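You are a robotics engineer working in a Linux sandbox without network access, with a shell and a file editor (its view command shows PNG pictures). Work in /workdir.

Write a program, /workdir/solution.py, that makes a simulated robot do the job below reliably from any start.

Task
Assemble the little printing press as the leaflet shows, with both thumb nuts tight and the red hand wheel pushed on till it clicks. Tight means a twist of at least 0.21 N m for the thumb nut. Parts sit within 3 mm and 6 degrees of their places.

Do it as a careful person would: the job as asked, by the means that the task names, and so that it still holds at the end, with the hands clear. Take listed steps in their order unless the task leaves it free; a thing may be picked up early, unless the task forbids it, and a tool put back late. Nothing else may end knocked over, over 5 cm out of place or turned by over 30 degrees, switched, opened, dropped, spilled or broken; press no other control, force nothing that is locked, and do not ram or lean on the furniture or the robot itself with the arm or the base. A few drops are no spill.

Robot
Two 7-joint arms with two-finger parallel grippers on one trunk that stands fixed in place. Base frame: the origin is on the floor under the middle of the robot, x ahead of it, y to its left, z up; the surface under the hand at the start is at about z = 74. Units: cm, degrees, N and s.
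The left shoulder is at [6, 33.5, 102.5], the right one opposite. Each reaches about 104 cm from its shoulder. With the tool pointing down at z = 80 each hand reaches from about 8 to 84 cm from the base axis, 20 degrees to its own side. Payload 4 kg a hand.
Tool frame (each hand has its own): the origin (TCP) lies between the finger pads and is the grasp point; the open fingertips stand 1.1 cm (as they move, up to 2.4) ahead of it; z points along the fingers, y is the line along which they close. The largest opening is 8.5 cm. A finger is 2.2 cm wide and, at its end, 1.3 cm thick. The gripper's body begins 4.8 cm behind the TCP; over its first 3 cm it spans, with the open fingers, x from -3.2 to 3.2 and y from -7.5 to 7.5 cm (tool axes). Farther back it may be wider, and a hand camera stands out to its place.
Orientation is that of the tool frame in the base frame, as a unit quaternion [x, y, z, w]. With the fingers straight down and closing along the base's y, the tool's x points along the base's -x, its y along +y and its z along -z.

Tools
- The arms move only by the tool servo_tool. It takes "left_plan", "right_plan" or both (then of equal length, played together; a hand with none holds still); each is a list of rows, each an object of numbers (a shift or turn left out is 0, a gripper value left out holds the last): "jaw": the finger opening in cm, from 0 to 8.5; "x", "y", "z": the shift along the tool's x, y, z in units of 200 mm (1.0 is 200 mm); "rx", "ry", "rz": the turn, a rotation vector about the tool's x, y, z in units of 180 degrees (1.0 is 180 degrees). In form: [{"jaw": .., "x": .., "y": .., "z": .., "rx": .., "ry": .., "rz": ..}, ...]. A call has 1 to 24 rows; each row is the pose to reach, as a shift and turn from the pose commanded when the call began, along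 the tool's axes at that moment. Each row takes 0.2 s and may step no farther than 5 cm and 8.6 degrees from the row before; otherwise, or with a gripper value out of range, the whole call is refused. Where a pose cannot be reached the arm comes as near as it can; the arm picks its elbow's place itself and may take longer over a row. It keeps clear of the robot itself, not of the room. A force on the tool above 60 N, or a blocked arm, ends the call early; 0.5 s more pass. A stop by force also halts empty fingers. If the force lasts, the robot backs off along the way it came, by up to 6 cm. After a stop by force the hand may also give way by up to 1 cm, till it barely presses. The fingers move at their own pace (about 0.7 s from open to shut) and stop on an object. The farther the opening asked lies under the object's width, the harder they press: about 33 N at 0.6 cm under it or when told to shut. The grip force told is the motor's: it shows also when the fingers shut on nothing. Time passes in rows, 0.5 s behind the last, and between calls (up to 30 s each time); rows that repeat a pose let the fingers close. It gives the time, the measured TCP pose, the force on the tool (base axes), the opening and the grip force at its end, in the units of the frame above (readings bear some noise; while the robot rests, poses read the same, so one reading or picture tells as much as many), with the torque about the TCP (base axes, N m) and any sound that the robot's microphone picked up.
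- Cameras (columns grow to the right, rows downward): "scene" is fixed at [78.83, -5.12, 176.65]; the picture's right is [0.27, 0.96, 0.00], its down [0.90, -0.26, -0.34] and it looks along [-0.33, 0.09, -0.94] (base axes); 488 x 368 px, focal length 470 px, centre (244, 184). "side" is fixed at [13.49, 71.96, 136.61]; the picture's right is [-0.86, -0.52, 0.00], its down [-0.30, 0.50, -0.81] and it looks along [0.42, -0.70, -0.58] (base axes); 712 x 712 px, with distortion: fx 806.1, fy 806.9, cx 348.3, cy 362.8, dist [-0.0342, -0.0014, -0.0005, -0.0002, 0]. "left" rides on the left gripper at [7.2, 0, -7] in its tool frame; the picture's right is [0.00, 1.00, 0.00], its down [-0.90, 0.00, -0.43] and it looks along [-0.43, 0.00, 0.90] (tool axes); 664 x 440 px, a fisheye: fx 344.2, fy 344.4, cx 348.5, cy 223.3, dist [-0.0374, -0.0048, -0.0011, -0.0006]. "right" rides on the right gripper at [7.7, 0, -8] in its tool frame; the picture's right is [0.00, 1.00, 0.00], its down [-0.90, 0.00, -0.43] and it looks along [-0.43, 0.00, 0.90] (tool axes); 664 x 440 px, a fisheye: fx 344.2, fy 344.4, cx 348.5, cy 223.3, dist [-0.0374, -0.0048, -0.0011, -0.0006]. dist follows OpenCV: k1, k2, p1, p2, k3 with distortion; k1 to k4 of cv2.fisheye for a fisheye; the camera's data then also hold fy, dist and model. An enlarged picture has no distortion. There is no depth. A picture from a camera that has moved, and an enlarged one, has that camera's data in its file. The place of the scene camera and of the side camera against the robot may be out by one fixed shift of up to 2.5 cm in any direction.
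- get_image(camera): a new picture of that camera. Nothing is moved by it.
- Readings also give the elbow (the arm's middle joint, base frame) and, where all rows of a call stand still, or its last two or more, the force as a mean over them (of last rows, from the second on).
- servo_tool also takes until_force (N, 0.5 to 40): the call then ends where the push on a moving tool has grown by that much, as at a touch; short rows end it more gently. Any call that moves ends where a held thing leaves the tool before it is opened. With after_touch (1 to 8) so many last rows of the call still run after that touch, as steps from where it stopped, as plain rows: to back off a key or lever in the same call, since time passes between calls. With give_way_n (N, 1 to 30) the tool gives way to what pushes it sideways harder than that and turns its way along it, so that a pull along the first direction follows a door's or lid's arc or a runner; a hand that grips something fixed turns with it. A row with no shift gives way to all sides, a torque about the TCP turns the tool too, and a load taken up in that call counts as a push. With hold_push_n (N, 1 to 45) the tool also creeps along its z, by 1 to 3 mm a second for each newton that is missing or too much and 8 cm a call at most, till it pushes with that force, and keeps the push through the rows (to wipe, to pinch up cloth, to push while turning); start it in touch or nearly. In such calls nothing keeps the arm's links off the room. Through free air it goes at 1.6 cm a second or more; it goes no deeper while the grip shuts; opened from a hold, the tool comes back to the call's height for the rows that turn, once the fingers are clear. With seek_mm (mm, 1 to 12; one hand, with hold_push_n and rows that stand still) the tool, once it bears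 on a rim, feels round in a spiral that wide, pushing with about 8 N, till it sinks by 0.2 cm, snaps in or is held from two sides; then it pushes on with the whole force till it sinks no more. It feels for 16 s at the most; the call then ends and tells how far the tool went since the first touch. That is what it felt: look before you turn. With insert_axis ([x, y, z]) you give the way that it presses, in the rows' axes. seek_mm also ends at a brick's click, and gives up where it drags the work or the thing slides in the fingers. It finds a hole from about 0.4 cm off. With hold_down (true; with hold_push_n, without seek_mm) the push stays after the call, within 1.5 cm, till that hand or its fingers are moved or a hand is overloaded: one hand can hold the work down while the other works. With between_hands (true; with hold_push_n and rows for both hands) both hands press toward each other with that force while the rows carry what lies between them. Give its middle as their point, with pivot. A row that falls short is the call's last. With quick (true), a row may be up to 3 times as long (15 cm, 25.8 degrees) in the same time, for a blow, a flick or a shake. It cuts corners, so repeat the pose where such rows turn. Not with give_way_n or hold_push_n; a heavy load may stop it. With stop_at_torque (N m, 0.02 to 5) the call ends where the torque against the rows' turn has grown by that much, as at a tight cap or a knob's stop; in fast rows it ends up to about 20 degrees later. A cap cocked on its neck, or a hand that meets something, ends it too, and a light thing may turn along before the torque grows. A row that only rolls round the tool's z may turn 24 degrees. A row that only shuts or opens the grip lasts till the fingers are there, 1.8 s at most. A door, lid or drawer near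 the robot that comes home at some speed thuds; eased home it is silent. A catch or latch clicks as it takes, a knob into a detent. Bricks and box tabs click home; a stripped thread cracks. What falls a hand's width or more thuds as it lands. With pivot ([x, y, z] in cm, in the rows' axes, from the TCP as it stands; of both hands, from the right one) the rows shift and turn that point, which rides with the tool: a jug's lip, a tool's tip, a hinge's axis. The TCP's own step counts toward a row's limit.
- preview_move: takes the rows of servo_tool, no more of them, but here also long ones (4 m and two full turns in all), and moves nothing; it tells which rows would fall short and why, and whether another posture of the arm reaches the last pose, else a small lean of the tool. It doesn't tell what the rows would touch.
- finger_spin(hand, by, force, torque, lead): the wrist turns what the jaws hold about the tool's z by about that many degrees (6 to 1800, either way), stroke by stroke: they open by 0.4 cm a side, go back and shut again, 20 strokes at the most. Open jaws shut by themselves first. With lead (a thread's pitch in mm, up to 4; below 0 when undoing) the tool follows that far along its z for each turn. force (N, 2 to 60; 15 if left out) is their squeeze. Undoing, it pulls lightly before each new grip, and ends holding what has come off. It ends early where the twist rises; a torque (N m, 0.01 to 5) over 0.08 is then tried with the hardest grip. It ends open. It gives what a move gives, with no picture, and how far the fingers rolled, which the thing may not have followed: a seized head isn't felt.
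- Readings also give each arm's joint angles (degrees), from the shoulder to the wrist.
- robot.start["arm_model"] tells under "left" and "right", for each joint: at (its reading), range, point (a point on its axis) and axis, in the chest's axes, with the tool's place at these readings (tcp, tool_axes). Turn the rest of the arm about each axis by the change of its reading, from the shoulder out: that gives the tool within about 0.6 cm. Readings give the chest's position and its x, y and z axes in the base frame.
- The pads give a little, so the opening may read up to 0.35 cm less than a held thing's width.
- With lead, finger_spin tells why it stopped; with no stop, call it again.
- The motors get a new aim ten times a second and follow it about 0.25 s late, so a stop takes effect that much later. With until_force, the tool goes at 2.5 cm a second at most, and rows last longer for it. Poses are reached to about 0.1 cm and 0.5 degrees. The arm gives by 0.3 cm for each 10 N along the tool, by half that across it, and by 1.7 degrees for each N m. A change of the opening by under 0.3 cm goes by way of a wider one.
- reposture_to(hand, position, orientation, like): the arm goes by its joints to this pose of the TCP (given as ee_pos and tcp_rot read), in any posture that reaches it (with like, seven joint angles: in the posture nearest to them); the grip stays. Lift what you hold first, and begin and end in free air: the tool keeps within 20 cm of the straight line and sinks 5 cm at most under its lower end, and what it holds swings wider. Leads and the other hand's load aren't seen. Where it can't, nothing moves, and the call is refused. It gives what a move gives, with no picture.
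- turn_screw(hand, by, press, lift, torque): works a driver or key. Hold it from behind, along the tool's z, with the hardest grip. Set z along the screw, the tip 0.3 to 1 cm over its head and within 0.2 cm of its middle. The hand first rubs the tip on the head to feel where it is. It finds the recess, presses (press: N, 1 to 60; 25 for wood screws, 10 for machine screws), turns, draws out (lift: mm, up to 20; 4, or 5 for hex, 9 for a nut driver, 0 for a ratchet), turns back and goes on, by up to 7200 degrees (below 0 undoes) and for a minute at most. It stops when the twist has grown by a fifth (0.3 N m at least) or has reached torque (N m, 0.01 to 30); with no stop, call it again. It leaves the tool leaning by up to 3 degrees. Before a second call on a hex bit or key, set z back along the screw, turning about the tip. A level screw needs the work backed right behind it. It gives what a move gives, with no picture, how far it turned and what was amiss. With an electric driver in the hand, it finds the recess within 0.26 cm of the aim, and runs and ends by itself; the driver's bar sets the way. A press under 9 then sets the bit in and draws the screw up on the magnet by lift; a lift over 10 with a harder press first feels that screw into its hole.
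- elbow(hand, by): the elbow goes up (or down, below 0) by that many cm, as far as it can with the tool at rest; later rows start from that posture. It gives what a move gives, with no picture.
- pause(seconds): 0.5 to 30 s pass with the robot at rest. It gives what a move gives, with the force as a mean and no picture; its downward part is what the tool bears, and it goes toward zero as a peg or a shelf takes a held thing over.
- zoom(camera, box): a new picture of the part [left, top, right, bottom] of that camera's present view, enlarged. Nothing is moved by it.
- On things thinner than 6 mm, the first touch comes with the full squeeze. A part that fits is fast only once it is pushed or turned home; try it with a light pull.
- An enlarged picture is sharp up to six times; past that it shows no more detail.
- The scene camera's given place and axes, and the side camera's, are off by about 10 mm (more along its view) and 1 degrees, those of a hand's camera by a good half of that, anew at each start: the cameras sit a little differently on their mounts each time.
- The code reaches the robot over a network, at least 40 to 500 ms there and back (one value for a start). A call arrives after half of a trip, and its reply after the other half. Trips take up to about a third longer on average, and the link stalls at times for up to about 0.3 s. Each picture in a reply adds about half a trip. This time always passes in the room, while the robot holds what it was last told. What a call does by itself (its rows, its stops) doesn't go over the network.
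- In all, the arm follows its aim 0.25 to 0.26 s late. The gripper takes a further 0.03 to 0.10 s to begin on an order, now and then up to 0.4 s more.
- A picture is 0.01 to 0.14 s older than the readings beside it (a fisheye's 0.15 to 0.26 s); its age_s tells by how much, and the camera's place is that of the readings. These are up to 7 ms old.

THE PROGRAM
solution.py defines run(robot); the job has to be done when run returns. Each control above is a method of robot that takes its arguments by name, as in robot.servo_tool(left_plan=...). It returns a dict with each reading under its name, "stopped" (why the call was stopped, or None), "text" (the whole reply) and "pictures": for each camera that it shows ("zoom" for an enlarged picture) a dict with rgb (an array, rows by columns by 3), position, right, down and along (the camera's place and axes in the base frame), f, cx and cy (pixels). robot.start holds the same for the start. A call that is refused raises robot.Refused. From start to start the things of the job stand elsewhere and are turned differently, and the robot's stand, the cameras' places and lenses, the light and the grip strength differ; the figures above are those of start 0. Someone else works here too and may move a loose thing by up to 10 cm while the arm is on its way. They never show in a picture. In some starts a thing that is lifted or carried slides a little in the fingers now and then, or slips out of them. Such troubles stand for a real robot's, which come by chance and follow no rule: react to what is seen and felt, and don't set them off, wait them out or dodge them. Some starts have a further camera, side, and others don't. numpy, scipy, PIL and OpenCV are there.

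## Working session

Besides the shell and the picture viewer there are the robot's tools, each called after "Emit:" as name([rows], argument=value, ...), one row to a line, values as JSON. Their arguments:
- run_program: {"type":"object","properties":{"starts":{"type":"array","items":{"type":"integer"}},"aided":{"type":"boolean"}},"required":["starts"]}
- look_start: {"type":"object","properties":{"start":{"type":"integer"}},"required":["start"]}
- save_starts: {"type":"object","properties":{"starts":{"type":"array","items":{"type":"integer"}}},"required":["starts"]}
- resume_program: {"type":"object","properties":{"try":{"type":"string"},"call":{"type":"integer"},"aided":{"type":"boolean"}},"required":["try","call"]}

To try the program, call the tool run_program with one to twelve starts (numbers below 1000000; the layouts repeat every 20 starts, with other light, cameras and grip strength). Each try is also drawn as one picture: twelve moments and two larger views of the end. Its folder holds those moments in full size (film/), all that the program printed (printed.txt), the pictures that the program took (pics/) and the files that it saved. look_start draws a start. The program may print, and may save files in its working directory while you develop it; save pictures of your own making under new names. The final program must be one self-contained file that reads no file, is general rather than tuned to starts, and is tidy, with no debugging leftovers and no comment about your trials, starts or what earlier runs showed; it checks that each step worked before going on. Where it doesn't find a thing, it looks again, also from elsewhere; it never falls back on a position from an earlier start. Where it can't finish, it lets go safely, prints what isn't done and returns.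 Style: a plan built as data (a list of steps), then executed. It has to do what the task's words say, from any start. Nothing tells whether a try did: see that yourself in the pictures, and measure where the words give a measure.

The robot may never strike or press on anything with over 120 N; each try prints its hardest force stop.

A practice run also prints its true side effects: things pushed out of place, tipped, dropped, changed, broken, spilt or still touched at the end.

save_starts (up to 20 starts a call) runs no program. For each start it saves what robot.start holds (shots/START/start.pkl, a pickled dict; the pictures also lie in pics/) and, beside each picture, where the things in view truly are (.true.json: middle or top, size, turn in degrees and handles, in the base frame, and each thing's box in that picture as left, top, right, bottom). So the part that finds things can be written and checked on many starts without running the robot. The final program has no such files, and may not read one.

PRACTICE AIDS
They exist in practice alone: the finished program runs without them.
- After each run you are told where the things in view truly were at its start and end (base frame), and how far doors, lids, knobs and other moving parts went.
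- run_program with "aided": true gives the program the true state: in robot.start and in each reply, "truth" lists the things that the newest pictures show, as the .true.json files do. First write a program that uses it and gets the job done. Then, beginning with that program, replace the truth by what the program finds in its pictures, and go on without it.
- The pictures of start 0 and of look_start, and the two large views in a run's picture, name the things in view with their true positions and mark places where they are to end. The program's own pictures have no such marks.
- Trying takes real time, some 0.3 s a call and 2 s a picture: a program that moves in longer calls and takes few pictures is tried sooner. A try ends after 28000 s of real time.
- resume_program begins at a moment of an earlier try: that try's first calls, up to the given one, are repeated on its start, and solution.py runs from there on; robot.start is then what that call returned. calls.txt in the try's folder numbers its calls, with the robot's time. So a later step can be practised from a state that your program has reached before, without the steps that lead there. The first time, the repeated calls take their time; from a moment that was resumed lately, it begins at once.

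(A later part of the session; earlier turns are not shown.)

```bash
cd /workdir; cat src/c_models.py src/d_arm.py
```

```text
# --------------------------------------------------------------------------------------- the press

def press_frame():
    pieces = [box((-6, 6), (-9.5, 9.5), (0, 0.7))]
    for i, j in product((-1, 1), repeat=2):
        cheek = (3.62 * i, 4.8 * i)
        pin = [(9.83, 0.39), (12.26, 0.39), (12.36, 0.31)] if i == j else \
              [(9.83, 0.38), (10.52, 0.38), (10.67, 0.23)]
        pieces += [
            prism(cheek, [(0.666 * j, 0.7), (4.2 * j, 0.7), (2.89 * j, 9.83), (0.9 * j, 9.83), (0.666 * j, 9.61)]),
            box(cheek, (0.45 * j, 0.666 * j), (0.7, 7.18)),
            box((2.93 * i, 3.38 * i), (6.13 * j, 7.06 * j), (4.12, 4.52)),
            lathe(pin, centre=(4.2 * i, 2 * j, 0), sides=16)]
    for i in (-1, 1):
        pieces += [box((3.62 * i, 4.8 * i), (-0.45, 0.45), (0.7, 2.33)),
                   box((-3.38, 3.38), (6.13 * i, 7.06 * i), (0.7, 4.12))]
    return Shape(pieces, [(oblong((-5.88, -5.06), (-2.2, 2.2), 0.7), UP)], 0.3)


def roller(body, shoulder, near_end, journal):
    def rod(start, end, radius, bevel):
        return lathe([(start, radius - bevel), (start + bevel, radius),
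                      (end - bevel, radius), (end, radius - bevel)], "x")
    return Shape([rod(-body, body, 1.4, 0.08), rod(-shoulder, shoulder, 0.8, 0.1),
                  rod(near_end, 5.0, journal, 0.16)])


def flange(side):
    outline = [(1.03, 0.79), (0.66, 0.79), (0.66, -0.33), (0.89, -0.49), (1.03, -0.49)]
    return np.array([(side * x, y, z) for y in (-0.98, 0.98) for x, z in outline])


BOARD_LEVEL, BOARD_THICKNESS = 74.6, 0.6
FRAME = press_frame()
BOARD = Shape([box((-12, 20), (-39, 39), (-BOARD_THICKNESS, 0))], spacing=0.8)
CRADLES = Shape([box((x - 0.5, x + 0.5), (y - 1.6, y + 1.6), (0, 2.1)) for x in (-6.2, 2.2) for y in (-17, 17)]
                + [box((-7.9, -4.0), (-26.5, -23.5), (0, 1.9)), box((-7.3, -5.7), (-28, -22), (0, 1.5))], spacing=2.0)
LEAFLET = Shape([apply(turn("z", 90), prism((-22, 22), [(0.3, 0), (-19.5, 0), (-11, 27), (-8.2, 27)]))], spacing=5.0)
STEEL = roller(2.82, 3.4, -5.0, 0.4)
RUBBER = roller(2.9, 3.47, -7.4, 0.6)
BED = Shape([box((-2.8, 2.8), (-8.8, 8.8), (-0.55, 0.55))],
            [(oblong((-1.88, 1.88), (-7.69, -3.54), 0.55), UP)])
FERN = Shape([box((-1.8, 1.8), (-2, 2), (-0.7, 0.7))], spacing=0.12)
LONG_LEAVES = box(np.arange(-0.8, 0.3, 0.1), np.arange(1.0, 1.45, 0.1), [0.7])
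BEARING = Shape([flange(-1), flange(1), box((-0.72, 0.72), (-0.55, 0.55), (-0.79, 0.79))], spacing=0.1)
PLATE = Shape([box((-5.2, 5.2), (-2.9, 2.9), (-0.5, 0.5))],
              [(lathe([(0.5 * k, 0.466)], centre=(4.2 * i, 2 * j, 0), sides=16), k * UP)
               for i, j, k in product((-1, 1), repeat=3)])
NUT = Shape([lathe([(-0.36, 1.5), (0.85, 1.5)], sides=12), lathe([(-0.85, 0.8), (-0.36, 0.8)], sides=24)],
            [(lathe([(0.85 * k, 0.44)], sides=20), k * UP) for k in (-1, 1)], 0.12)
WHEEL = Shape([lathe([(-1.6, 2.7), (-1.4, 2.9), (-0.4, 2.9), (-0.2, 2.7)], "x", sides=48),
               lathe([(-0.2, 1.1), (1.6, 1.1)], "x")],
              [(lathe([(1.6, 0.64)], "x", sides=20), X)])

DOWN = turn("y", 180)
HALF_TURNS = [np.eye(4)] + [turn(axis, 180) for axis in "xyz"]
LEAST_PURCHASE = 0.4


@dataclass(eq=False)
class Grip:
    """A way of holding a part."""
    across: np.ndarray          # the direction in which the fingers close
    width: float
    depths: tuple               # how far the fingertips may go past the centre, the best first
    centre: tuple = (0, 0, 0)
    cost: float = 0.0
    up: tuple = (0, 0, 1)       # the side from which the hand comes, unless it leans
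    slack: float = 0.4          # how much the opening may differ from the width

    def hands(self, corners):
        """The tool's poses in the axes of a part with these corners, each with its cost."""
        square = pose(self.centre, np.c_[np.cross(self.up, self.across), self.across, np.negative(self.up)])
        for lean, side, (rank, depth) in product(range(0, 360, 15), (0, 180), enumerate(self.depths)):
            hand = square @ turn("y", lean) @ turn("z", side)
            if depth - ((corners - self.centre) @ hand[:3, 2]).min() > LEAST_PURCHASE:
                yield hand @ shift(z=depth - fingertip(self.width)), self.cost + rank + 12 * max(0, -0.2 - depth)


@dataclass(eq=False)
class Part:
    name: str
    shape: Shape
    colour: str                 # the colour by which it is spotted from afar ...
    patch: tuple                # ... and the size of that patch
    hues: tuple                 # the colours that its body may show from near by
    grips: list
    twins: tuple = (np.eye(4),) # the turns that leave its shape the same
    sides: tuple = ()           # its directions, other than z, that may point up as it lies
    axle: str = ""              # the axis about which it is round
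    emblem: np.ndarray = None   # dark points that tell its twins apart
    sure: float = 0.6

    def attitudes(self):
        """Which of its directions may point up, in groups from the usual to the rare."""
        yield [UP]
        if self.sides:
            yield self.sides
        if self.shape.radius < 3.5:
            z = np.linspace(-0.995, 0.995, 200)
            around = np.arange(200) * np.pi * (3 - np.sqrt(5))
            ups = np.c_[np.sqrt(1 - z ** 2) * np.cos(around), np.sqrt(1 - z ** 2) * np.sin(around), z]
            if self.axle:
                lean = np.radians(np.arange(10, 180, 13))
                ups = np.roll(np.c_[np.sin(lean), 0 * lean, np.cos(lean)], "xyz".index(self.axle) + 1, axis=1)
            yield [up for up in ups if all(tuple(up.round(3)) >= tuple(apply(T, up).round(3)) for T in self.twins)]

    def yaws(self, up):
        if self.axle and abs(up["xyz".index(self.axle)]) > 0.999:
            return np.arange(0, 30, 7.5)
        half = any(apply(T, up) @ up > 0.999 for T in self.twins[1:])
        return np.arange(0, 180 if half else 360, min(12.0, 40 / self.shape.radius))

    def righted(self, T, views):
        """Of the poses that look the same, the one that stands most nearly upright or shows the emblem."""
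        def shown(twin):
            view = max(views, key=lambda view: unit(view.eye - twin[:3, 3]) @ twin[:3, 2])
            if unit(view.eye - twin[:3, 3]) @ twin[:3, 2] < 0.2:
                return 0.15
            spots, mirrored = (sample(view.rgb, view.project(apply(at, self.emblem))[None])[0, :, 0]
                               for at in (twin, twin @ turn("z", 180)))
            return np.mean(spots < 0.8 * np.median(mirrored))

        if self.axle == "x":
            return T @ turn("x", np.degrees(np.arctan2(-T[2, 1], T[2, 2])))
        return max((T @ twin for twin in self.twins), key=(lambda twin: twin[2, 2]) if self.emblem is None else shown)

    def unrolled(self, T, reference):
        """The same pose, but turned about a level axle just as the reference is."""
        if self.axle == "x":
            return pose(T[:3, 3], (aligning(reference[:3, 0], T[:3, 0]) @ reference)[:3, :3])
        return T

    def skew(self, a, b):
        """The angle by which two of its poses differ, as far as that matters to the press."""
        if self.axle:
            return min(tilt(np.roll((inv(a) @ b @ twin)[:3, k], 2 - k))
                       for k in ["xyz".index(self.axle)] for twin in self.equals)
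        return min(angle(a, b @ twin) for twin in self.equals)

    def rough_grips(self, T):
        """Level grips across the part as it lies, good only for moving it to a better spot."""
        directions = [apply(turn("z", yaw), X) @ T[:3, :3] for yaw in range(0, 180, 15)]
        widths = [np.ptp(self.shape.corners @ across) for across in directions]
        return [Grip(across, width, (0.4, 0.0, -0.3), cost=8 + 15 * (width - min(widths)), up=T[2, :3],
                     slack=0.6 + width - min(widths))
                for across, width in zip(directions, widths) if width < min(7.0, min(widths) + 2.0)]

    @property
    def equals(self):
        """The turns of the part that make no difference to the press."""
        return self.twins if self.emblem is None else self.twins[:1]


STEEL_ROLLER = Part("steel roller", STEEL, "grey", (5.4, 2.2), ("grey", "white"),
                    [Grip(Y, 2.8, (0.8, 0.55), (x, 0, 0), abs(x)) for x in (0, -1, 1)],
                    (np.eye(4), turn("z", 180)), axle="x")
PRESS_BED = Part("press bed", BED, "white", (17, 5), ("white", "grey"),
                 [Grip(X, 5.6, (0.3, 0.05), (0, y, 0), cost) for y, cost in ((5.8, 0), (-5.8, 1), (7.4, 4), (-7.4, 6), (0, 0))],
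                 sides=(-UP, X, -X))
FERN_BLOCK = Part("fern block", FERN, "green", (1.6, 1.6), ("green", "grey", "ground"),
                  [Grip(X, 3.6, (-0.05, 0.4, -0.27, -0.5, -0.8)), Grip(Y, 4.0, (-0.05, 0.4, -0.27, -0.5, -0.8), cost=1),
                   Grip(UP, 1.4, (0.0, -0.8), up=X)],
                  HALF_TURNS, (X, Y), emblem=LONG_LEAVES, sure=0.68)
RUBBER_ROLLER = Part("rubber roller", RUBBER, "black", (5.4, 2.4), ("black",),
                     [Grip(Y, 2.8, (0.8, 0.55), (x, 0, 0), abs(x)) for x in (0, -1, 1)], axle="x")
BRASS_BEARING = Part("bearing", BEARING, "yellow", (1.5, 1.5), ("yellow",),
                     [Grip(X, 2.1, (0.4, -0.17, -0.35)), Grip(Y, 2.0, (0.4, 0.1, -0.17, -0.35)),
                      Grip(UP, 1.6, (0.4, -0.17, -0.35), up=X)],
                     (np.eye(4), turn("z", 180)), (-UP, X, Y), sure=0.72)
TOP_PLATE = Part("top plate", PLATE, "yellow", (10, 5.4), ("yellow",),
                 [Grip(Y, 5.8, (0.25, 0.05), (x, 0, 0), abs(x)) for x in (0, -1.5, 1.5, -3, 3)], HALF_TURNS, (Y,))
THUMB_NUT = Part("thumb nut", NUT, "black", (2.1, 2.1), ("black",),
                 [Grip(apply(turn("z", yaw), Y), 2.9, (0.5, 0.25, -0.1, -0.45), (0, 0, 0.25)) for yaw in range(0, 180, 30)],
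                 [turn("z", yaw) for yaw in range(0, 360, 30)], (-UP, X), "z", sure=0.7)
HAND_WHEEL = Part("hand wheel", WHEEL, "red", (4.6, 2.0), ("red",),
                  [Grip(Y, 5.8, (0.75, 0.45, 0.15, -0.2, -0.5), (-0.9, 0, 0))], sides=(X, -X), axle="x")


# ---------------------------------------------------------------------------------------- the arms

FINGER = Shape([prism((-1.15, 1.15), [(0, 0), (1.35, 0), (1.6, -3.3), (0, -3.3)]),
                prism((-1.5, 1.5), [(0, -3.3), (1.6, -3.3), (3.3, -4.5), (3.3, -6.5), (0, -6.5)])], spacing=0.4)
PALM = Shape([box((-3.2, 3.2), (-3.8, 3.8), (-6.4, -5.0))], spacing=2.0)
HAND = Shape([PALM.corners, box((-2, 2), (-7.2, 7.2), (-10, -5.0)),
              lathe([(-6.4, 3.8), (-12, 3.8), (-13, 4.7), (-24, 4.7)], sides=16),
              box((5.7, 9.7), (-2, 2), (-10.5, -5.8)), box((-6.5, 6), (-2.5, 2.5), (-13, -9))], spacing=0.7)
JOINT_ROOM = 8


def fingertip(opening):
    """How far the fingertips stand ahead of the TCP; they swing on an arc as they close."""
    return 2.4 - 5.72 * (0.9947 - np.sqrt(1 - (opening / 11.44 - 0.1028) ** 2))


def finger_poses(opening):
    return [turn("z", side) @ shift(0, opening / 2, fingertip(opening)) for side in (0, 180)]


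@lru_cache(maxsize=None)
def hand_points(opening):
    return np.vstack([HAND.points] + [apply(T, np.r_[FINGER.points, FINGER.corners]) for T in finger_poses(opening)])


def sparse_hand_points(opening):
    """Fewer points of the hand, with the fingers open and a little less so."""
    fingers = [apply(T, FINGER.points[::3]) for gap in (opening - 0.6, opening) for T in finger_poses(gap)]
    return np.vstack([HAND.points[::10], *fingers])


def polyline(stations, shares):
    """The points at these shares of the way along a line through the stations."""
    run = np.r_[0, np.cumsum(norm(np.diff(stations, axis=0), axis=1))]
    return np.transpose([np.interp(shares * run[-1], run, values) for values in np.transpose(stations)])


def length(stations):
    return norm(np.diff(stations, axis=0), axis=1).sum()


def route(start, goal, step=4.0, swing=7.5, long_way=False, via=()):
    """Poses from start to goal, straight or by way of some places, turning the short or the long way round."""
    change = goal @ inv(start)
    yaw = heading(change)
    lean = rotvec(turn("z", -yaw) @ change)
    if long_way:
        yaw -= np.copysign(360, yaw)
    stations = [start[:3, 3], *[(x, y, max(start[2, 3], goal[2, 3])) for x, y in via], goal[:3, 3]]
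    count = int(np.ceil(max(length(stations) / step, np.hypot(yaw, np.degrees(norm(lean))) / swing, 1)))
    shares = np.arange(1, count + 1) / count
    return [pose(position, spin(UP * np.radians(share * yaw)) @ spin(share * lean) @ start[:3, :3])
            for share, position in zip(shares, polyline(stations, shares))]


@dataclass
class Way:
    """A planned move of an arm: up, across and down."""
    arm: "Arm"
    legs: list
    joints: np.ndarray          # the joint angles at its end
    parks_first: bool = False


class Terrain:
    """The height of whatever stands on the table, on a fine grid."""
    CELL, CORNER, SIZE = 0.1, np.array([0.0, -85.0]), (1200, 1700)

    def __init__(self, level, bodies=()):
        self.height = np.full(self.SIZE, level, np.float32)
        for shape, T in bodies:
            corners = self.cells(apply(T, shape.corners))
            cells = np.mgrid[corners[0].min():corners[0].max() + 1, corners[1].min():corners[1].max() + 1]
            xy = (cells.reshape(2, -1).T + 0.5) * self.CELL + self.CORNER
            above = np.c_[xy, np.full(len(xy), 200.0)]
            tops = 200 - shape.entries(apply(inv(T), above), -T[2:3, :3])
            np.maximum.at(self.height, self.cells(xy), tops.astype(np.float32))

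    def cells(self, points):
        return tuple(((points[:, :2] - self.CORNER) / self.CELL).astype(int).clip(0, np.array(self.SIZE) - 1).T)

    def under(self, points):
        return self.height[self.cells(points)]

    def clears(self, points, above=0.0, beside=0.0):
        """Whether the points stay so far above everything, even when nudged aside."""
        nudges = [(0, 0, 0)] + [(x, y, 0) for x, y in product((-beside, beside), repeat=2) if beside]
        return all((points[:, 2] - self.under(points + nudge)).min() >= above for nudge in nudges)


class Arm:
    """One arm with its gripper and camera."""

    def __init__(self, robot, name, readings):
        self.robot, self.name, self.readings = robot, name, readings
        self.side, self.sounds, self.parked = 1 if name == "left" else -1, [], None
        model = robot.start["arm_model"][name]
        chest = pose(robot.start["chest position"], np.transpose(robot.start["chest axes"]))
        self.zero, (self.low, self.high) = np.array(model["at"]), np.transpose(model["range"])
        self.pivots, self.axes = apply(chest, model["point"]), unit(np.array(model["axis"]) @ chest[:3, :3].T)
        self.home = chest @ pose(model["tcp"], Rotation.from_matrix(np.transpose(model["tool_axes"])).as_matrix())
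        self.lens = robot.start["pictures"][name]
        self.stated_mount = self.mount = inv(self.pose) @ camera_pose(self.lens)

    def reading(self, key):
        return np.array(self.readings[f"{self.name}_{key}"], float)

    @property
    def pose(self):
        return pose(self.reading("ee_pos"), Rotation.from_quat(self.reading("tcp_rot")).as_matrix())

    @property
    def joints(self):
        return self.reading("joint angles")

    @property
    def gap(self):
        return float(self.reading("finger_gap"))

    def forward(self, joints):
        """The tool's pose and the Jacobian at these joint angles."""
        T, pivots, axes = np.eye(4), [], []
        for pivot, axis, change in zip(self.pivots, self.axes, np.radians(joints - self.zero)):
            pivots.append(apply(T, pivot))
            axes.append(T[:3, :3] @ axis)
            R = spin(axis * change)
            T = T @ pose(pivot - R @ pivot, R)
        T = T @ self.home
        return T, np.hstack([np.cross(axes, T[:3, 3] - np.array(pivots)) / 30, axes]).T

    def room(self, joints):
        """How far the nearest joint is from its stop."""
        return min((joints - self.low).min(), (self.high - joints).min())

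    def follow(self, joints, poses):
        """The least room left to the joints along the poses, and their angles at the end."""
        room, excused = np.inf, min(self.room(joints), 0) - 8
        for count, goal in enumerate(poses):
            for _ in range(8):
                T, J = self.forward(joints)
                error = np.r_[(goal - T)[:3, 3] / 30, cv2.Rodrigues(goal[:3, :3] @ T[:3, :3].T)[0][:, 0]]
                if norm(error) < 4e-3:
                    break
                joints = joints + np.degrees(J.T @ np.linalg.solve(J @ J.T + 1e-4 * np.eye(6), error))
            else:
                return -np.inf, joints
            room = min(room, self.room(joints))
            if room < excused:
                break
        return room, joints

    def reaches(self, goal):
        """A quick test of the wrist's distance from the shoulder."""
        wrist = apply(goal @ inv(self.home), self.pivots[5])
        upper, lower = norm(self.pivots[3] - self.pivots[1]), norm(self.pivots[5] - self.pivots[3])
        return 0.34 < norm(wrist - self.pivots[1]) / (upper + lower) < 0.99

    def command(self, control, **arguments):
        reply = getattr(self.robot, control)(**arguments)
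        self.readings.update(reply)
        if reply.get("heard"):
            self.sounds.append(reply["heard"])
        return reply

    def servo(self, rows, **options):
        return self.command("servo_tool", **{f"{self.name}_plan": rows}, **options)

    def play(self, poses, jaw=None, **options):
        """Runs through the poses; returns the last reply."""
        for first in range(0, len(poses), 24):
            rows = []
            for T in inv(self.pose) @ np.array(poses[first:first + 24]):
                values = np.r_[T[:3, 3] / 20, rotvec(T) / np.pi].tolist()
                rows.append(dict(zip(("x", "y", "z", "rx", "ry", "rz"), values)))
                if jaw is not None:
                    rows[-1]["jaw"] = float(jaw)
            reply = self.servo(rows, **options)
            if reply["stopped"]:
                break
        return reply

    def move(self, goal, step=2.0, **options):
        return self.play(route(self.pose, goal, step), **options)

    def settle(self, goal, tolerance=0.04):
        """Moves to a pose near by and takes out what error is left."""
        for _ in range(4):
            if apart(self.pose, goal) < tolerance and angle(self.pose, goal) < 0.3:
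                break
            self.travel([route(self.pose, goal, 1.0)], exact=True)

    def roll(self, degrees, rows=2):
        """Turns the hand about its own axis; above zero is the way that tightens."""
        self.servo([{"rz": degrees * min(k, rows - 1) / (rows - 1) / 180} for k in range(1, rows + 1)])

    def set_jaw(self, opening):
        self.servo([{"jaw": float(np.clip(opening, 0, 8.5))}])

    def way(self, goal, terrain, body, floor, start=None, via=()):
        """Plans a way to the goal, with the body's points clear of the terrain and above the floor
        on the way across; None if there is none."""
        T, joints = start or (self.pose, self.joints)
        needed = min(JOINT_ROOM, self.room(joints) - 8)
        turns = [long_way for long_way in (False, True)
                 if self.reaches(goal) and self.room(self.follow(joints, route(T, goal, 12, 30, long_way))[1]) > JOINT_ROOM]
        for long_way, extra in product(turns, (0, 2, 4, 6, 10, 15, 22)):
            high = [shift(z=max(0, floor + extra - apply(end, body)[:, 2].min())) @ end for end in (T, goal)]
            across = route(*high, long_way=long_way, via=via)
            if all(terrain.clears(apply(at, body), 1.0, 1.0) for at in across):
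                legs = [route(T, high[0], 2.5), across, route(high[1], goal, 2.5)]
                room, end = self.follow(joints, [at for leg in legs for at in leg[::-2][::-1]])
                if room > needed and self.room(end) > JOINT_ROOM:
                    return Way(self, legs, end)
        return None

    def travel(self, legs, jaw=None, exact=False, **options):
        """Runs through the legs, on which nothing should be touched."""
        for leg in legs:
            if exact or apart(self.pose, leg[-1]) > 0.3 or angle(self.pose, leg[-1]) > 1 or len(leg) > 2:
                reply = self.play(leg, jaw, **options)
                if reply["stopped"]:
                    raise Setback(f"the {self.name} arm was stopped: {reply['stopped']}")

    def aimed(self, target, sight, distance, yaw, pitch):
        """The tool's pose from which the camera, pitched from straight down and turned by the yaw,
        has the target along the line of sight."""
        camera_lean = np.degrees(np.arccos(self.stated_mount[2, 2]))
        axes = (turn("z", yaw) @ turn("y", camera_lean - pitch) @ DOWN)[:3, :3]
        return pose(target - distance * unit(np.array(sight, float)) - axes @ self.mount[:3, 3], axes)

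    def view_of(self, picture, bodies=()):
        tool = pose(self.pose[:3, 3], (camera_pose(picture) @ inv(self.stated_mount))[:3, :3])
        return View(picture, self, tool, [(PALM, tool), *[(FINGER, tool @ T) for T in finger_poses(self.gap)], *bodies])

    def look(self, target=None, radius=0.0, bodies=(), settled=False):
        """The camera's whole picture or, with a target, an enlarged one of that radius round it."""
        if not settled:
            self.command("pause", seconds=0.5)
        if target is None:
            return self.view_of(self.robot.get_image(camera=self.name)["pictures"][self.name], bodies)
        point = apply(inv(self.pose @ self.mount), target)
        size = np.array(self.lens["rgb"].shape[1::-1])
        half = int(np.clip(self.lens["f"] * np.arctan(radius / norm(point)), 30, size.min() // 2 - 1))
        middle = to_pixels(self.lens, point).clip(half, size - half).astype(int)
        reply = self.robot.zoom(camera=self.name, box=np.r_[middle - half, middle + half].tolist())
        return self.view_of(reply["pictures"]["zoom"], bodies)
```

```bash
cd /workdir; cat src/e_bench.py; cat dev/hook.py
```

```text
# --------------------------------------------------------------------------------------- the bench

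CLEAR_HEIGHT = 112
CALIBRATION_VIEWS = ((-90, 52), (-90, 2), (-180, 25), (-270, 25), (-60, 45), (-135, 10), (-120, 45))
OUTLOOKS = (((48, 41, -90), (48, 13, -90)),
            ((40, 30, -180), (56, 36, -270), (54, 4, -270), (36, 8, -90)))


@dataclass
class Find:
    """A part seen at a pose, with the enlarged and the whole pictures of it."""
    part: Part
    pose: np.ndarray
    views: list
    wholes: list


class Bench:
    """What is known about the work on the table, and the ways of looking at it."""

    def __init__(self, robot):
        readings = dict(robot.start)
        self.arms = [Arm(robot, name, readings) for name in ("left", "right")]
        self.robot, self.scene_error = robot, np.eye(4)
        self.frame = self.board = self.leaflet = self.active = self.reference = None
        self.seated, self.survey, self.recent = [], [], []
        self.terrain = Terrain(101)

    @property
    def press(self):
        """The frame and the parts seated in it, as shapes with their poses."""
        return [(FRAME, self.frame)] + [(part.shape, self.frame @ T) for part, T in self.seated]

    def remap(self):
        self.terrain = Terrain(self.board[2, 3] - BOARD_THICKNESS,
                               [(BOARD, self.board), (CRADLES, self.board), (LEAFLET, self.leaflet)] + self.press)

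    def way(self, arm, goal, opening=8.5, load=np.zeros((0, 3)), start=None, via=()):
        return arm.way(goal, self.terrain, np.r_[hand_points(opening), load], BOARD_LEVEL + 7.5, start, via)

    def ways(self, goal, opening):
        """Ways to a goal for an empty hand: for the arm at work from where it is, then for either
        arm from its parking place."""
        arms = sorted(self.arms, key=lambda arm: (arm is not self.active, -arm.side * goal[1, 3]))
        for arm, start in [(arm, None) for arm in arms if arm is self.active] + [(arm, arm.parked) for arm in arms]:
            way = self.way(arm, goal, opening, start=start)
            if way:
                way.parks_first = start is not None
                yield way

    def go(self, way, opening):
        if way.parks_first and way.arm is self.active:
            self.park(way.arm)
        self.use(way.arm)
        way.arm.travel(way.legs, opening)

    def way_round(self, arm, goal, opening, load):
        """A way for a loaded hand that passes over the press, and by the table's edge, as little as it can."""
        def cost(via):
            stations = np.array([ends[0], *via, ends[1]])
            x, y, _ = polyline(stations, np.linspace(0, 1, 60)).T
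            over = (abs(x) < 7) & (abs(y) < 11)
            return length(stations) * np.mean(1 + 8 * over + 6 * (over & (abs(y) < 4.5)) + 2 * (x < -9))

        direct = self.way(arm, goal, opening, load)
        if not direct:
            return None
        ends = apply(inv(self.frame), [arm.pose[:3, 3], goal[:3, 3]]) * (1, 1, 0)
        posts = box((-8, 0, 9.5), (-13, 0, 13), [0])
        via = min((via for count in range(4) for via in permutations(posts, count)), key=cost)
        via = [apply(self.frame, post)[:2] for post in via]
        return self.way(arm, goal, opening, load, via=via) or direct

    def park(self, arm):
        """Raises an arm and takes it to its own side, in a posture with room on every joint."""
        arm.travel([route(arm.pose, shift(z=max(0, CLEAR_HEIGHT - arm.pose[2, 3])) @ arm.pose)])
        arm.command("reposture_to", hand=arm.name, position=[34, 48 * arm.side, CLEAR_HEIGHT],
                    orientation=[1, 0, 0, 0], like=[-25, 0, 0, 90, 0, 85, 25])
        arm.parked, self.active = (arm.pose, arm.joints), None
        note("parked", arm.name, arm.pose[:3, 3], arm.joints) #DBG

    def use(self, arm):
        """Gives the room over the table to one arm, or to none."""
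        if self.active not in (arm, None):
            self.park(self.active)
        self.active = arm

    def visit(self, arm, goals):
        """Takes the open hand to the first of the goals that is free and within reach."""
        goals = list(goals)
        for start, goal in product((None, arm.parked) if arm is self.active else (None,), goals):
            way = self.terrain.clears(apply(goal, hand_points(8.5)), 1.5, 1.0) and self.way(arm, goal, start=start)
            if way:
                way.parks_first = start is not None
                self.go(way, 8.5)
                return True
        return False

    def overview(self):
        """The fixed camera's picture of the table, with both arms out of the way."""
        self.use(None)
        self.arms[0].command("pause", seconds=0.5)
        picture = self.robot.get_image(camera="scene")["pictures"]["scene"]
        return View(picture, None, self.scene_error @ camera_pose(picture), [])

    def look_round(self, outlooks):
        """Takes whole pictures of the table from above."""
        self.survey, self.recent = [], []
        for arm in sorted(self.arms, key=lambda arm: arm is not self.active):
            for x, y, yaw in outlooks:
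                target = np.array([x, y * arm.side, BOARD_LEVEL])
                if self.visit(arm, (arm.aimed(target, -UP, height, (yaw + swing) * arm.side, 13)
                                    for swing in (0, 180, -30, 30) for height in (43, 47, 38))):
                    self.survey.append(arm.look())
                note("outlook", arm.name, arm.pose[:3, 3], arm.joints) #DBG

    def prepare(self):
        """Finds the frame, the board and the leaflet, and calibrates the cameras."""
        for arm in self.arms:
            self.park(arm)
        for outlooks in OUTLOOKS:
            self.look_round(outlooks)
            self.board = self.frame = frame_among(self.survey, Plan((48, 0, BOARD_LEVEL + 0.7), (32, 50), 0.4))
            if self.frame is not None:
                self.leaflet = leaflet_in(self.survey, Plan(apply(self.frame, (22, 0, -0.3)), (12, 40), 0.25), self.frame)
            if self.leaflet is not None:
                break
        else:
            raise Setback("the press frame and its leaflet are not to be seen")
        note("frame", self.frame[:3, 3], heading(self.frame), "leaflet", self.leaflet[:3, 3], heading(self.leaflet)) #DBG
        self.remap()
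        for arm in sorted(self.arms, key=lambda arm: arm is not self.active):
            self.calibrate(arm)
        self.board = fit(BOARD, self.frame, self.survey, (1.5, 1.0, 0.6, 0.3), (0, 0, 1e6, 1e9, 1e9, 0))
        note("board", (inv(self.frame) @ self.board)[:3, 3], heading(self.board)) #DBG
        self.remap()
        view = self.overview()
        seen = frame_among([view], Plan(self.board[:3, 3], (16, 20), 0.4))
        seen = self.board if seen is None else pose(seen[:3, 3], self.board[:3, :3])
        self.scene_error = self.board @ inv(fit(BOARD, seen, [view], (3, 2, 1.5, 1, 0.6), (0, 0, 0, 1e6, 1e6, 0)))

    def calibrate(self, arm):
        """Finds where the arm's camera really sits, from views of the frame from several sides."""
        views, seen = [], []
        for yaw, pitch in CALIBRATION_VIEWS:
            centre = apply(self.frame, (0, 0, 3))
            sight = apply(turn("z", yaw * arm.side) @ turn("y", -pitch), -UP)
            if not self.visit(arm, (arm.aimed(centre, sight, distance, yaw * arm.side, pitch + 7)
                                    for distance in (29, 34))):
                continue
            view = arm.look(centre, 13.5 if views else 16)
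            T, score = frame_in(view, self.frame)
            note("calibration", arm.name, yaw, pitch, T[:3, 3], score, arm.joints) #DBG
            if score > 0.55:
                views.append(view)
                seen.append(T)
                self.frame = shift(*T[:2, 3], BOARD_LEVEL) @ turn("z", heading(T))
            if len(views) < 4:
                continue
            equations = np.vstack([np.c_[np.eye(3), -view.camera[:3, :3]] for view in views])
            solution = np.linalg.lstsq(equations, np.hstack([T[:3, 3] for T in seen]), rcond=None)[0]
            arm.mount = arm.stated_mount @ pose(solution[3:])
            T = fit(FRAME, pose(solution[:3], self.frame[:3, :3]), views,
                    (0.5, 0.4, 0.3, 0.2, 0.12, 0.08, 0.06), calibrate=True)
            note("calibrated", arm.name, T[:3, 3], np.degrees(rotvec(T)), (inv(arm.stated_mount) @ arm.mount)[:3, 3], [support(FRAME, T, [view]) for view in views]) #DBG
            if min(support(FRAME, T, [view]) for view in views) > 0.5:
                arm.board = np.median([board_colour(view, T) for view in views], axis=0)
                self.frame = shift(*T[:3, 3]) @ turn("z", heading(T))
                return self.remap()
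            arm.mount = arm.stated_mount
        raise Setback(f"the {arm.name} camera could not be calibrated")

    def viewpoints(self, arm, target, radius, taken):
        """Poses from which to look at a place, the least hidden by the press first, all well away
        from the views already taken."""
        rim, now, goals = target + lathe([(0, min(radius, 3.0))], sides=8), arm.pose, []
        for lean, bearing in product((18, 30), range(0, 360, 45)):
            sight = apply(turn("z", bearing) @ turn("y", lean), -UP)
            if any(sight @ unit(target - view.eye) > np.cos(np.radians(30)) for view in taken):
                continue
            hidden = sum(shape.hides(apply(inv(T), target - 25 * sight), apply(inv(T), rim)).sum()
                         for shape, T in self.press)
            for farther, swing in product((0, 6, 14), (0, 45, -45, 90, -90, 180)):
                yaw = heading(now @ DOWN) + swing
                ahead = np.degrees(np.arcsin(apply(turn("z", -yaw), sight)[0]))
                goal = arm.aimed(target, sight, 20 + radius * 0.7 + farther, yaw, np.clip(ahead + 8, 8, 35))
                goals.append((3 * hidden + farther + abs(swing) / 20 + 0.1 * apart(goal, now) + 40 * (1 + sight[2]), goal))
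        return [goal for _, goal in sorted(goals, key=lambda pair: pair[0])]

    def close_views(self, first, target, radius, margin=2.5):
        """Enlarged pictures of a place from two sides, by the first arm if it can; whole ones are kept too."""
        views, self.recent = [], []
        for _ in range(2):
            if not any(self.visit(arm, self.viewpoints(arm, target, radius, views))
                       for arm in sorted(self.arms, key=lambda arm: arm is not first)):
                return []
            first = self.active
            views.append(first.look(target, radius + margin, self.press))
            self.recent.append(first.look(bodies=self.press + [(LEAFLET, self.leaflet)], settled=True))
        return views

    def examine(self, part, place, scope):
        """Looks closely at a place; gives the part if it lies within the scope of it."""
        offset = place[1] - self.frame[1, 3] / 2
        arm = self.active if self.active and abs(offset) < 4 else self.arms[int(offset < 0)]
        views = self.close_views(arm, place, part.shape.radius, scope + 0.7)
        T, score = identify(part, views, place, self.levels(place, scope), scope, self.possible) if views else (None, 0)
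        if views: note("examined", part.name, place, T[:3, 3], heading(T), tilt(T[:3, 2]), score, self.active.name, self.active.joints) #DBG
        if score < 0.52 or any(other is part and apart(self.frame @ seat, T) < 1 for other, seat in self.seated):
            return None
        for view in self.recent:
            view.blockers.append((part.shape, T))
        return Find(part, T, views, list(self.recent))

    def possible(self, part, T, slack):
        """Whether a part could lie at a pose without sinking into the table, the board or the press."""
        corners, core = apply(T, part.shape.corners), apply(T, 0.6 * part.shape.corners)
        on_board = BOARD.holds(apply(inv(self.board), corners) * (1, 1, 0) - (0, 0, BOARD_THICKNESS / 2), 0.2)
        return (corners[:, 2] > self.board[2, 3] - BOARD_THICKNESS * ~on_board - slack - 0.1).all() and \
            not any(shape.holds(apply(inv(at), core), slack).any() for shape, at in self.press)

    def levels(self, place, scope):
        """The heights of the surfaces on which something near a place may rest."""
        heights = self.terrain.under(place + box(*[np.arange(-scope, scope + 0.1, 0.4)] * 2, [0]))
        heights = np.r_[heights, np.repeat(self.board[2, 3] + np.array([-BOARD_THICKNESS, 0, 0.6]), 3)]
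        bins, counts = np.unique(np.rint(heights / 0.6), return_counts=True)
        return [np.median(heights[np.rint(heights / 0.6) == k]) for k in bins[counts > 2]]

    def leads(self, part, near, lost):
        """Places worth a look, each with its scope: where the part was last known unless it was lost
        there, where the table has changed since the step began, and where the part's colour shows."""
        plan = Plan(apply(self.board, (4, 0, 1.3)), (27, 58), 0.3)
        if near is not None:
            if not lost:
                yield near, 1.8
            spots = plan.points.reshape(-1, 3)
            spots = np.c_[spots[:, :2], self.terrain.under(spots) + 0.8]
            places = sorted(changes(self.reference, self.overview(), spots), key=lambda place: norm((place - near)[:2]))
            note("changes", near, places) #DBG
            yield from ((place, 3.0) for place in places[:4])
        tried = []
        for outlooks in (None, *OUTLOOKS):
            if outlooks:
                self.look_round(outlooks)
            for _ in range(3 if outlooks else 2):
                places = sightings(part, self.survey + self.recent, plan, self.board,
                                   self.press + [(LEAFLET, self.leaflet)])
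                places = [place for place in places if all(norm(place - other) > 2 for other in tried)][:1]
                tried += places
                yield from ((place, 1.8) for place in places)

    def locate(self, part, near=None, lost=False):
        for place, scope in self.leads(part, near, lost):
            found = self.examine(part, place, scope)
            if found:
                return found
        raise DeadEnd(f"the {part.name} is not to be seen")

    def forget(self, part, T):
        """Blanks a part that has been taken away in the pictures at hand."""
        for view in self.survey + self.recent:
            view.blockers.append((part.shape, T))

    def refit_frame(self, view):
        """Measures the loose frame anew in a picture; tells whether it still stands about where it did."""
        T = fit(FRAME, self.frame, [view], (0.4, 0.25, 0.12, 0.08, 0.06), (1, 1, 60, 1e6, 1e6, 50))
        score = support(FRAME, T, [view])
        note("refit", (inv(self.frame) @ T)[:3, 3], heading(inv(self.frame) @ T), score) #DBG
        if score > 0.35:
            self.frame = T
        return score > 0.35

    def find_frame(self, arm):
        """Looks for the frame round the place where it stood."""
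        centre = apply(self.frame, (0, 0, 1))
        views = self.close_views(arm, centre, 21.0)
        if not views:
            raise Setback("the press frame cannot be looked at")
        for view in views:
            view.blockers = [(shape, T) for shape, T in view.blockers if shape in (PALM, FINGER)]
        guesses = [((self.frame @ turn("z", yaw))[:3, :3], [self.frame[2, 3]]) for yaw in range(-45, 46, 3)]
        fits = [fit(FRAME, T, views, (0.6, 0.4, 0.25, 0.12, 0.08), (0, 0, 1e4, 1e7, 1e7, 0))
                for T in search(FRAME, views, centre, guesses, 12.0)[:5]]
        score, T = max(((support(FRAME, T, views, 0.08), T) for T in fits), key=lambda pair: pair[0])
        note("frame found", (inv(self.frame) @ T)[:3, 3], heading(inv(self.frame) @ T), score) #DBG
        if score < 0.35:
            raise Setback("the press frame is not to be seen")
        self.frame = T
        self.remap()


# ---- development harness
import pickle as _pk, traceback as _tb, time as _tm, glob as _gl, json as _js
class _Log:
    def __init__(s, robot, replay=None):
        s.r, s.Refused, s.start, s.log, s.n, s.replay = robot, robot.Refused, robot.start, [], 0, []
        if replay:
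            folder, count = replay
            start, log = _pk.load(open(folder + '/log.pkl', 'rb'))
            s.start, s.replay, s.folder = start, log[:count], folder
    def __getattr__(s, name):
        def call(**kw):
            s.n += 1
            if s.n <= len(s.replay):
                n0, k0, r = s.replay[s.n - 1]
                assert n0 == name, (s.n, n0, name)
                s.log.append((name, kw, r))
                return dict(r, pictures={c: dict(p, rgb=cv2.imdecode(p['rgb'], 1)) for c, p in r['pictures'].items()})
            r = getattr(s.r, name)(**kw)
            if r.get('t', 0) > CAP: raise TimeoutError('time cap')
            s.log.append((name, kw, dict(r, pictures={c: dict(p, rgb=cv2.imencode('.png', p['rgb'])[1]) for c, p in r['pictures'].items()})))
            return r
        return call
_nf = open('notes.txt', 'w')
def _fm(a):
    if isinstance(a, np.ndarray): return '[' + ' '.join(_fm(float(x)) for x in a.ravel()) + ']'
    if isinstance(a, (float, np.floating)): return f'{a:.2f}'.rstrip('0').rstrip('.')
    if isinstance(a, (list, tuple)): return '[' + ' '.join(map(_fm, a)) + ']'
    return str(a)
def note(*a):
    t = next((r['t'] for _, _, r in LOG.log[::-1] if 't' in r), 0)
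    _nf.write(f'#{LOG.n} {t:.0f}s ' + ' '.join(map(_fm, a)) + '\n'); _nf.flush()
def _verdict(robot):
    th = robot.get_image(camera='scene').get('truth')
    if not th: return
    F = next(t for r in [{'truth': th}] + [r for _, _, r in LOG.log[::-1]] for t in r.get('truth') or [] if 'frame' in t['name'])
    T = shift(*F['centre'][:2], 74.6) @ turn('z', (F['yaw'] + 180) % 180 - 90)
    want = {'steel': [(0, 0, 2.7)], 'bed': [(0, 0, 4.7)], 'fern': [(0, -5.61, 5.5)], 'rubber': [(-1.2, 0, 7.6)], 'bearing': [(4.2, 0, 9), (-4.2, 0, 9)],
            'plate': [(0, 0, 10.35)], 'nut': [(4.2, 2, 11.7), (-4.2, -2, 11.7)], 'wheel': [(-7.2, 0, 7.6)]}
    out = []
    for t in th:
        for k, ps in want.items():
            if k in t['name']:
                e = norm(apply(inv(T), t['centre']) - ps, axis=1).min()
                out.append(f"{k} {e:.2f}/{t['yaw'] - F['yaw']:.0f}/{t['tilt']}")
    note('VERDICT', F['centre'], F['yaw'], '; '.join(out))
def _truth(name):
    for _, _, r in LOG.log[::-1][:3]:
        for t in r.get('truth') or []:
            if name in t['name']: note('   truth', t['name'], t['centre'], t['yaw'], t['tilt'])
        if r.get('truth'): return
if DROPS:
    _bring, _travel, _state = Assembler.bring, Arm.travel, dict(armed=False, done=set())
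    def _b(self, step):
        rng = _state.setdefault('rng', np.random.default_rng(int(LOG.start['pictures']['scene']['rgb'].sum())))
        if step.words not in _state['done']:
            _state['done'].add(step.words)
            _state['armed'] = rng.random() < DROPS.get(step.part.name, 0)
        _state['name'] = step.part.name
        try: return _bring(self, step)
        finally: _state['armed'] = False
    def _t(self, legs, *a, **k):
        if not _state['armed'] or len(legs) < 2: return _travel(self, legs, *a, **k)
        _state['armed'] = False
        poses, rng = legs[0] + legs[1], _state['rng']
        n = len(poses) if rng.random() < 0.25 else int(rng.integers(len(legs[0]), len(poses) + 1))
        self.play(legs[0])
        if n > len(legs[0]): self.play(poses[len(legs[0]):n])
        self.play(route(self.pose, self.pose @ turn('y', rng.normal() * 10) @ turn('x', rng.normal() * 10)))
        self.set_jaw(8.5); self.set_jaw(0)
        LOG.get_image(camera='scene'); note('INJECTED', self.pose[:3, 3]); _truth(_state['name'].split()[0])
        raise Setback('injected drop')
    Assembler.bring, Arm.travel = _b, _t
_run = run
def run(robot):
    global LOG
    LOG = _Log(robot, REPLAY)
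    t0 = _tm.time()
    try: _run(LOG)
    except Exception: print(_tb.format_exc())
    finally:
        try: _verdict(robot)
        except Exception: note('no verdict')
        print('calls', LOG.n, 'real', round(_tm.time() - t0), 'cpu', round(_tm.process_time()))
        _pk.dump((LOG.start, LOG.log), open('log.pkl', 'wb'))
```

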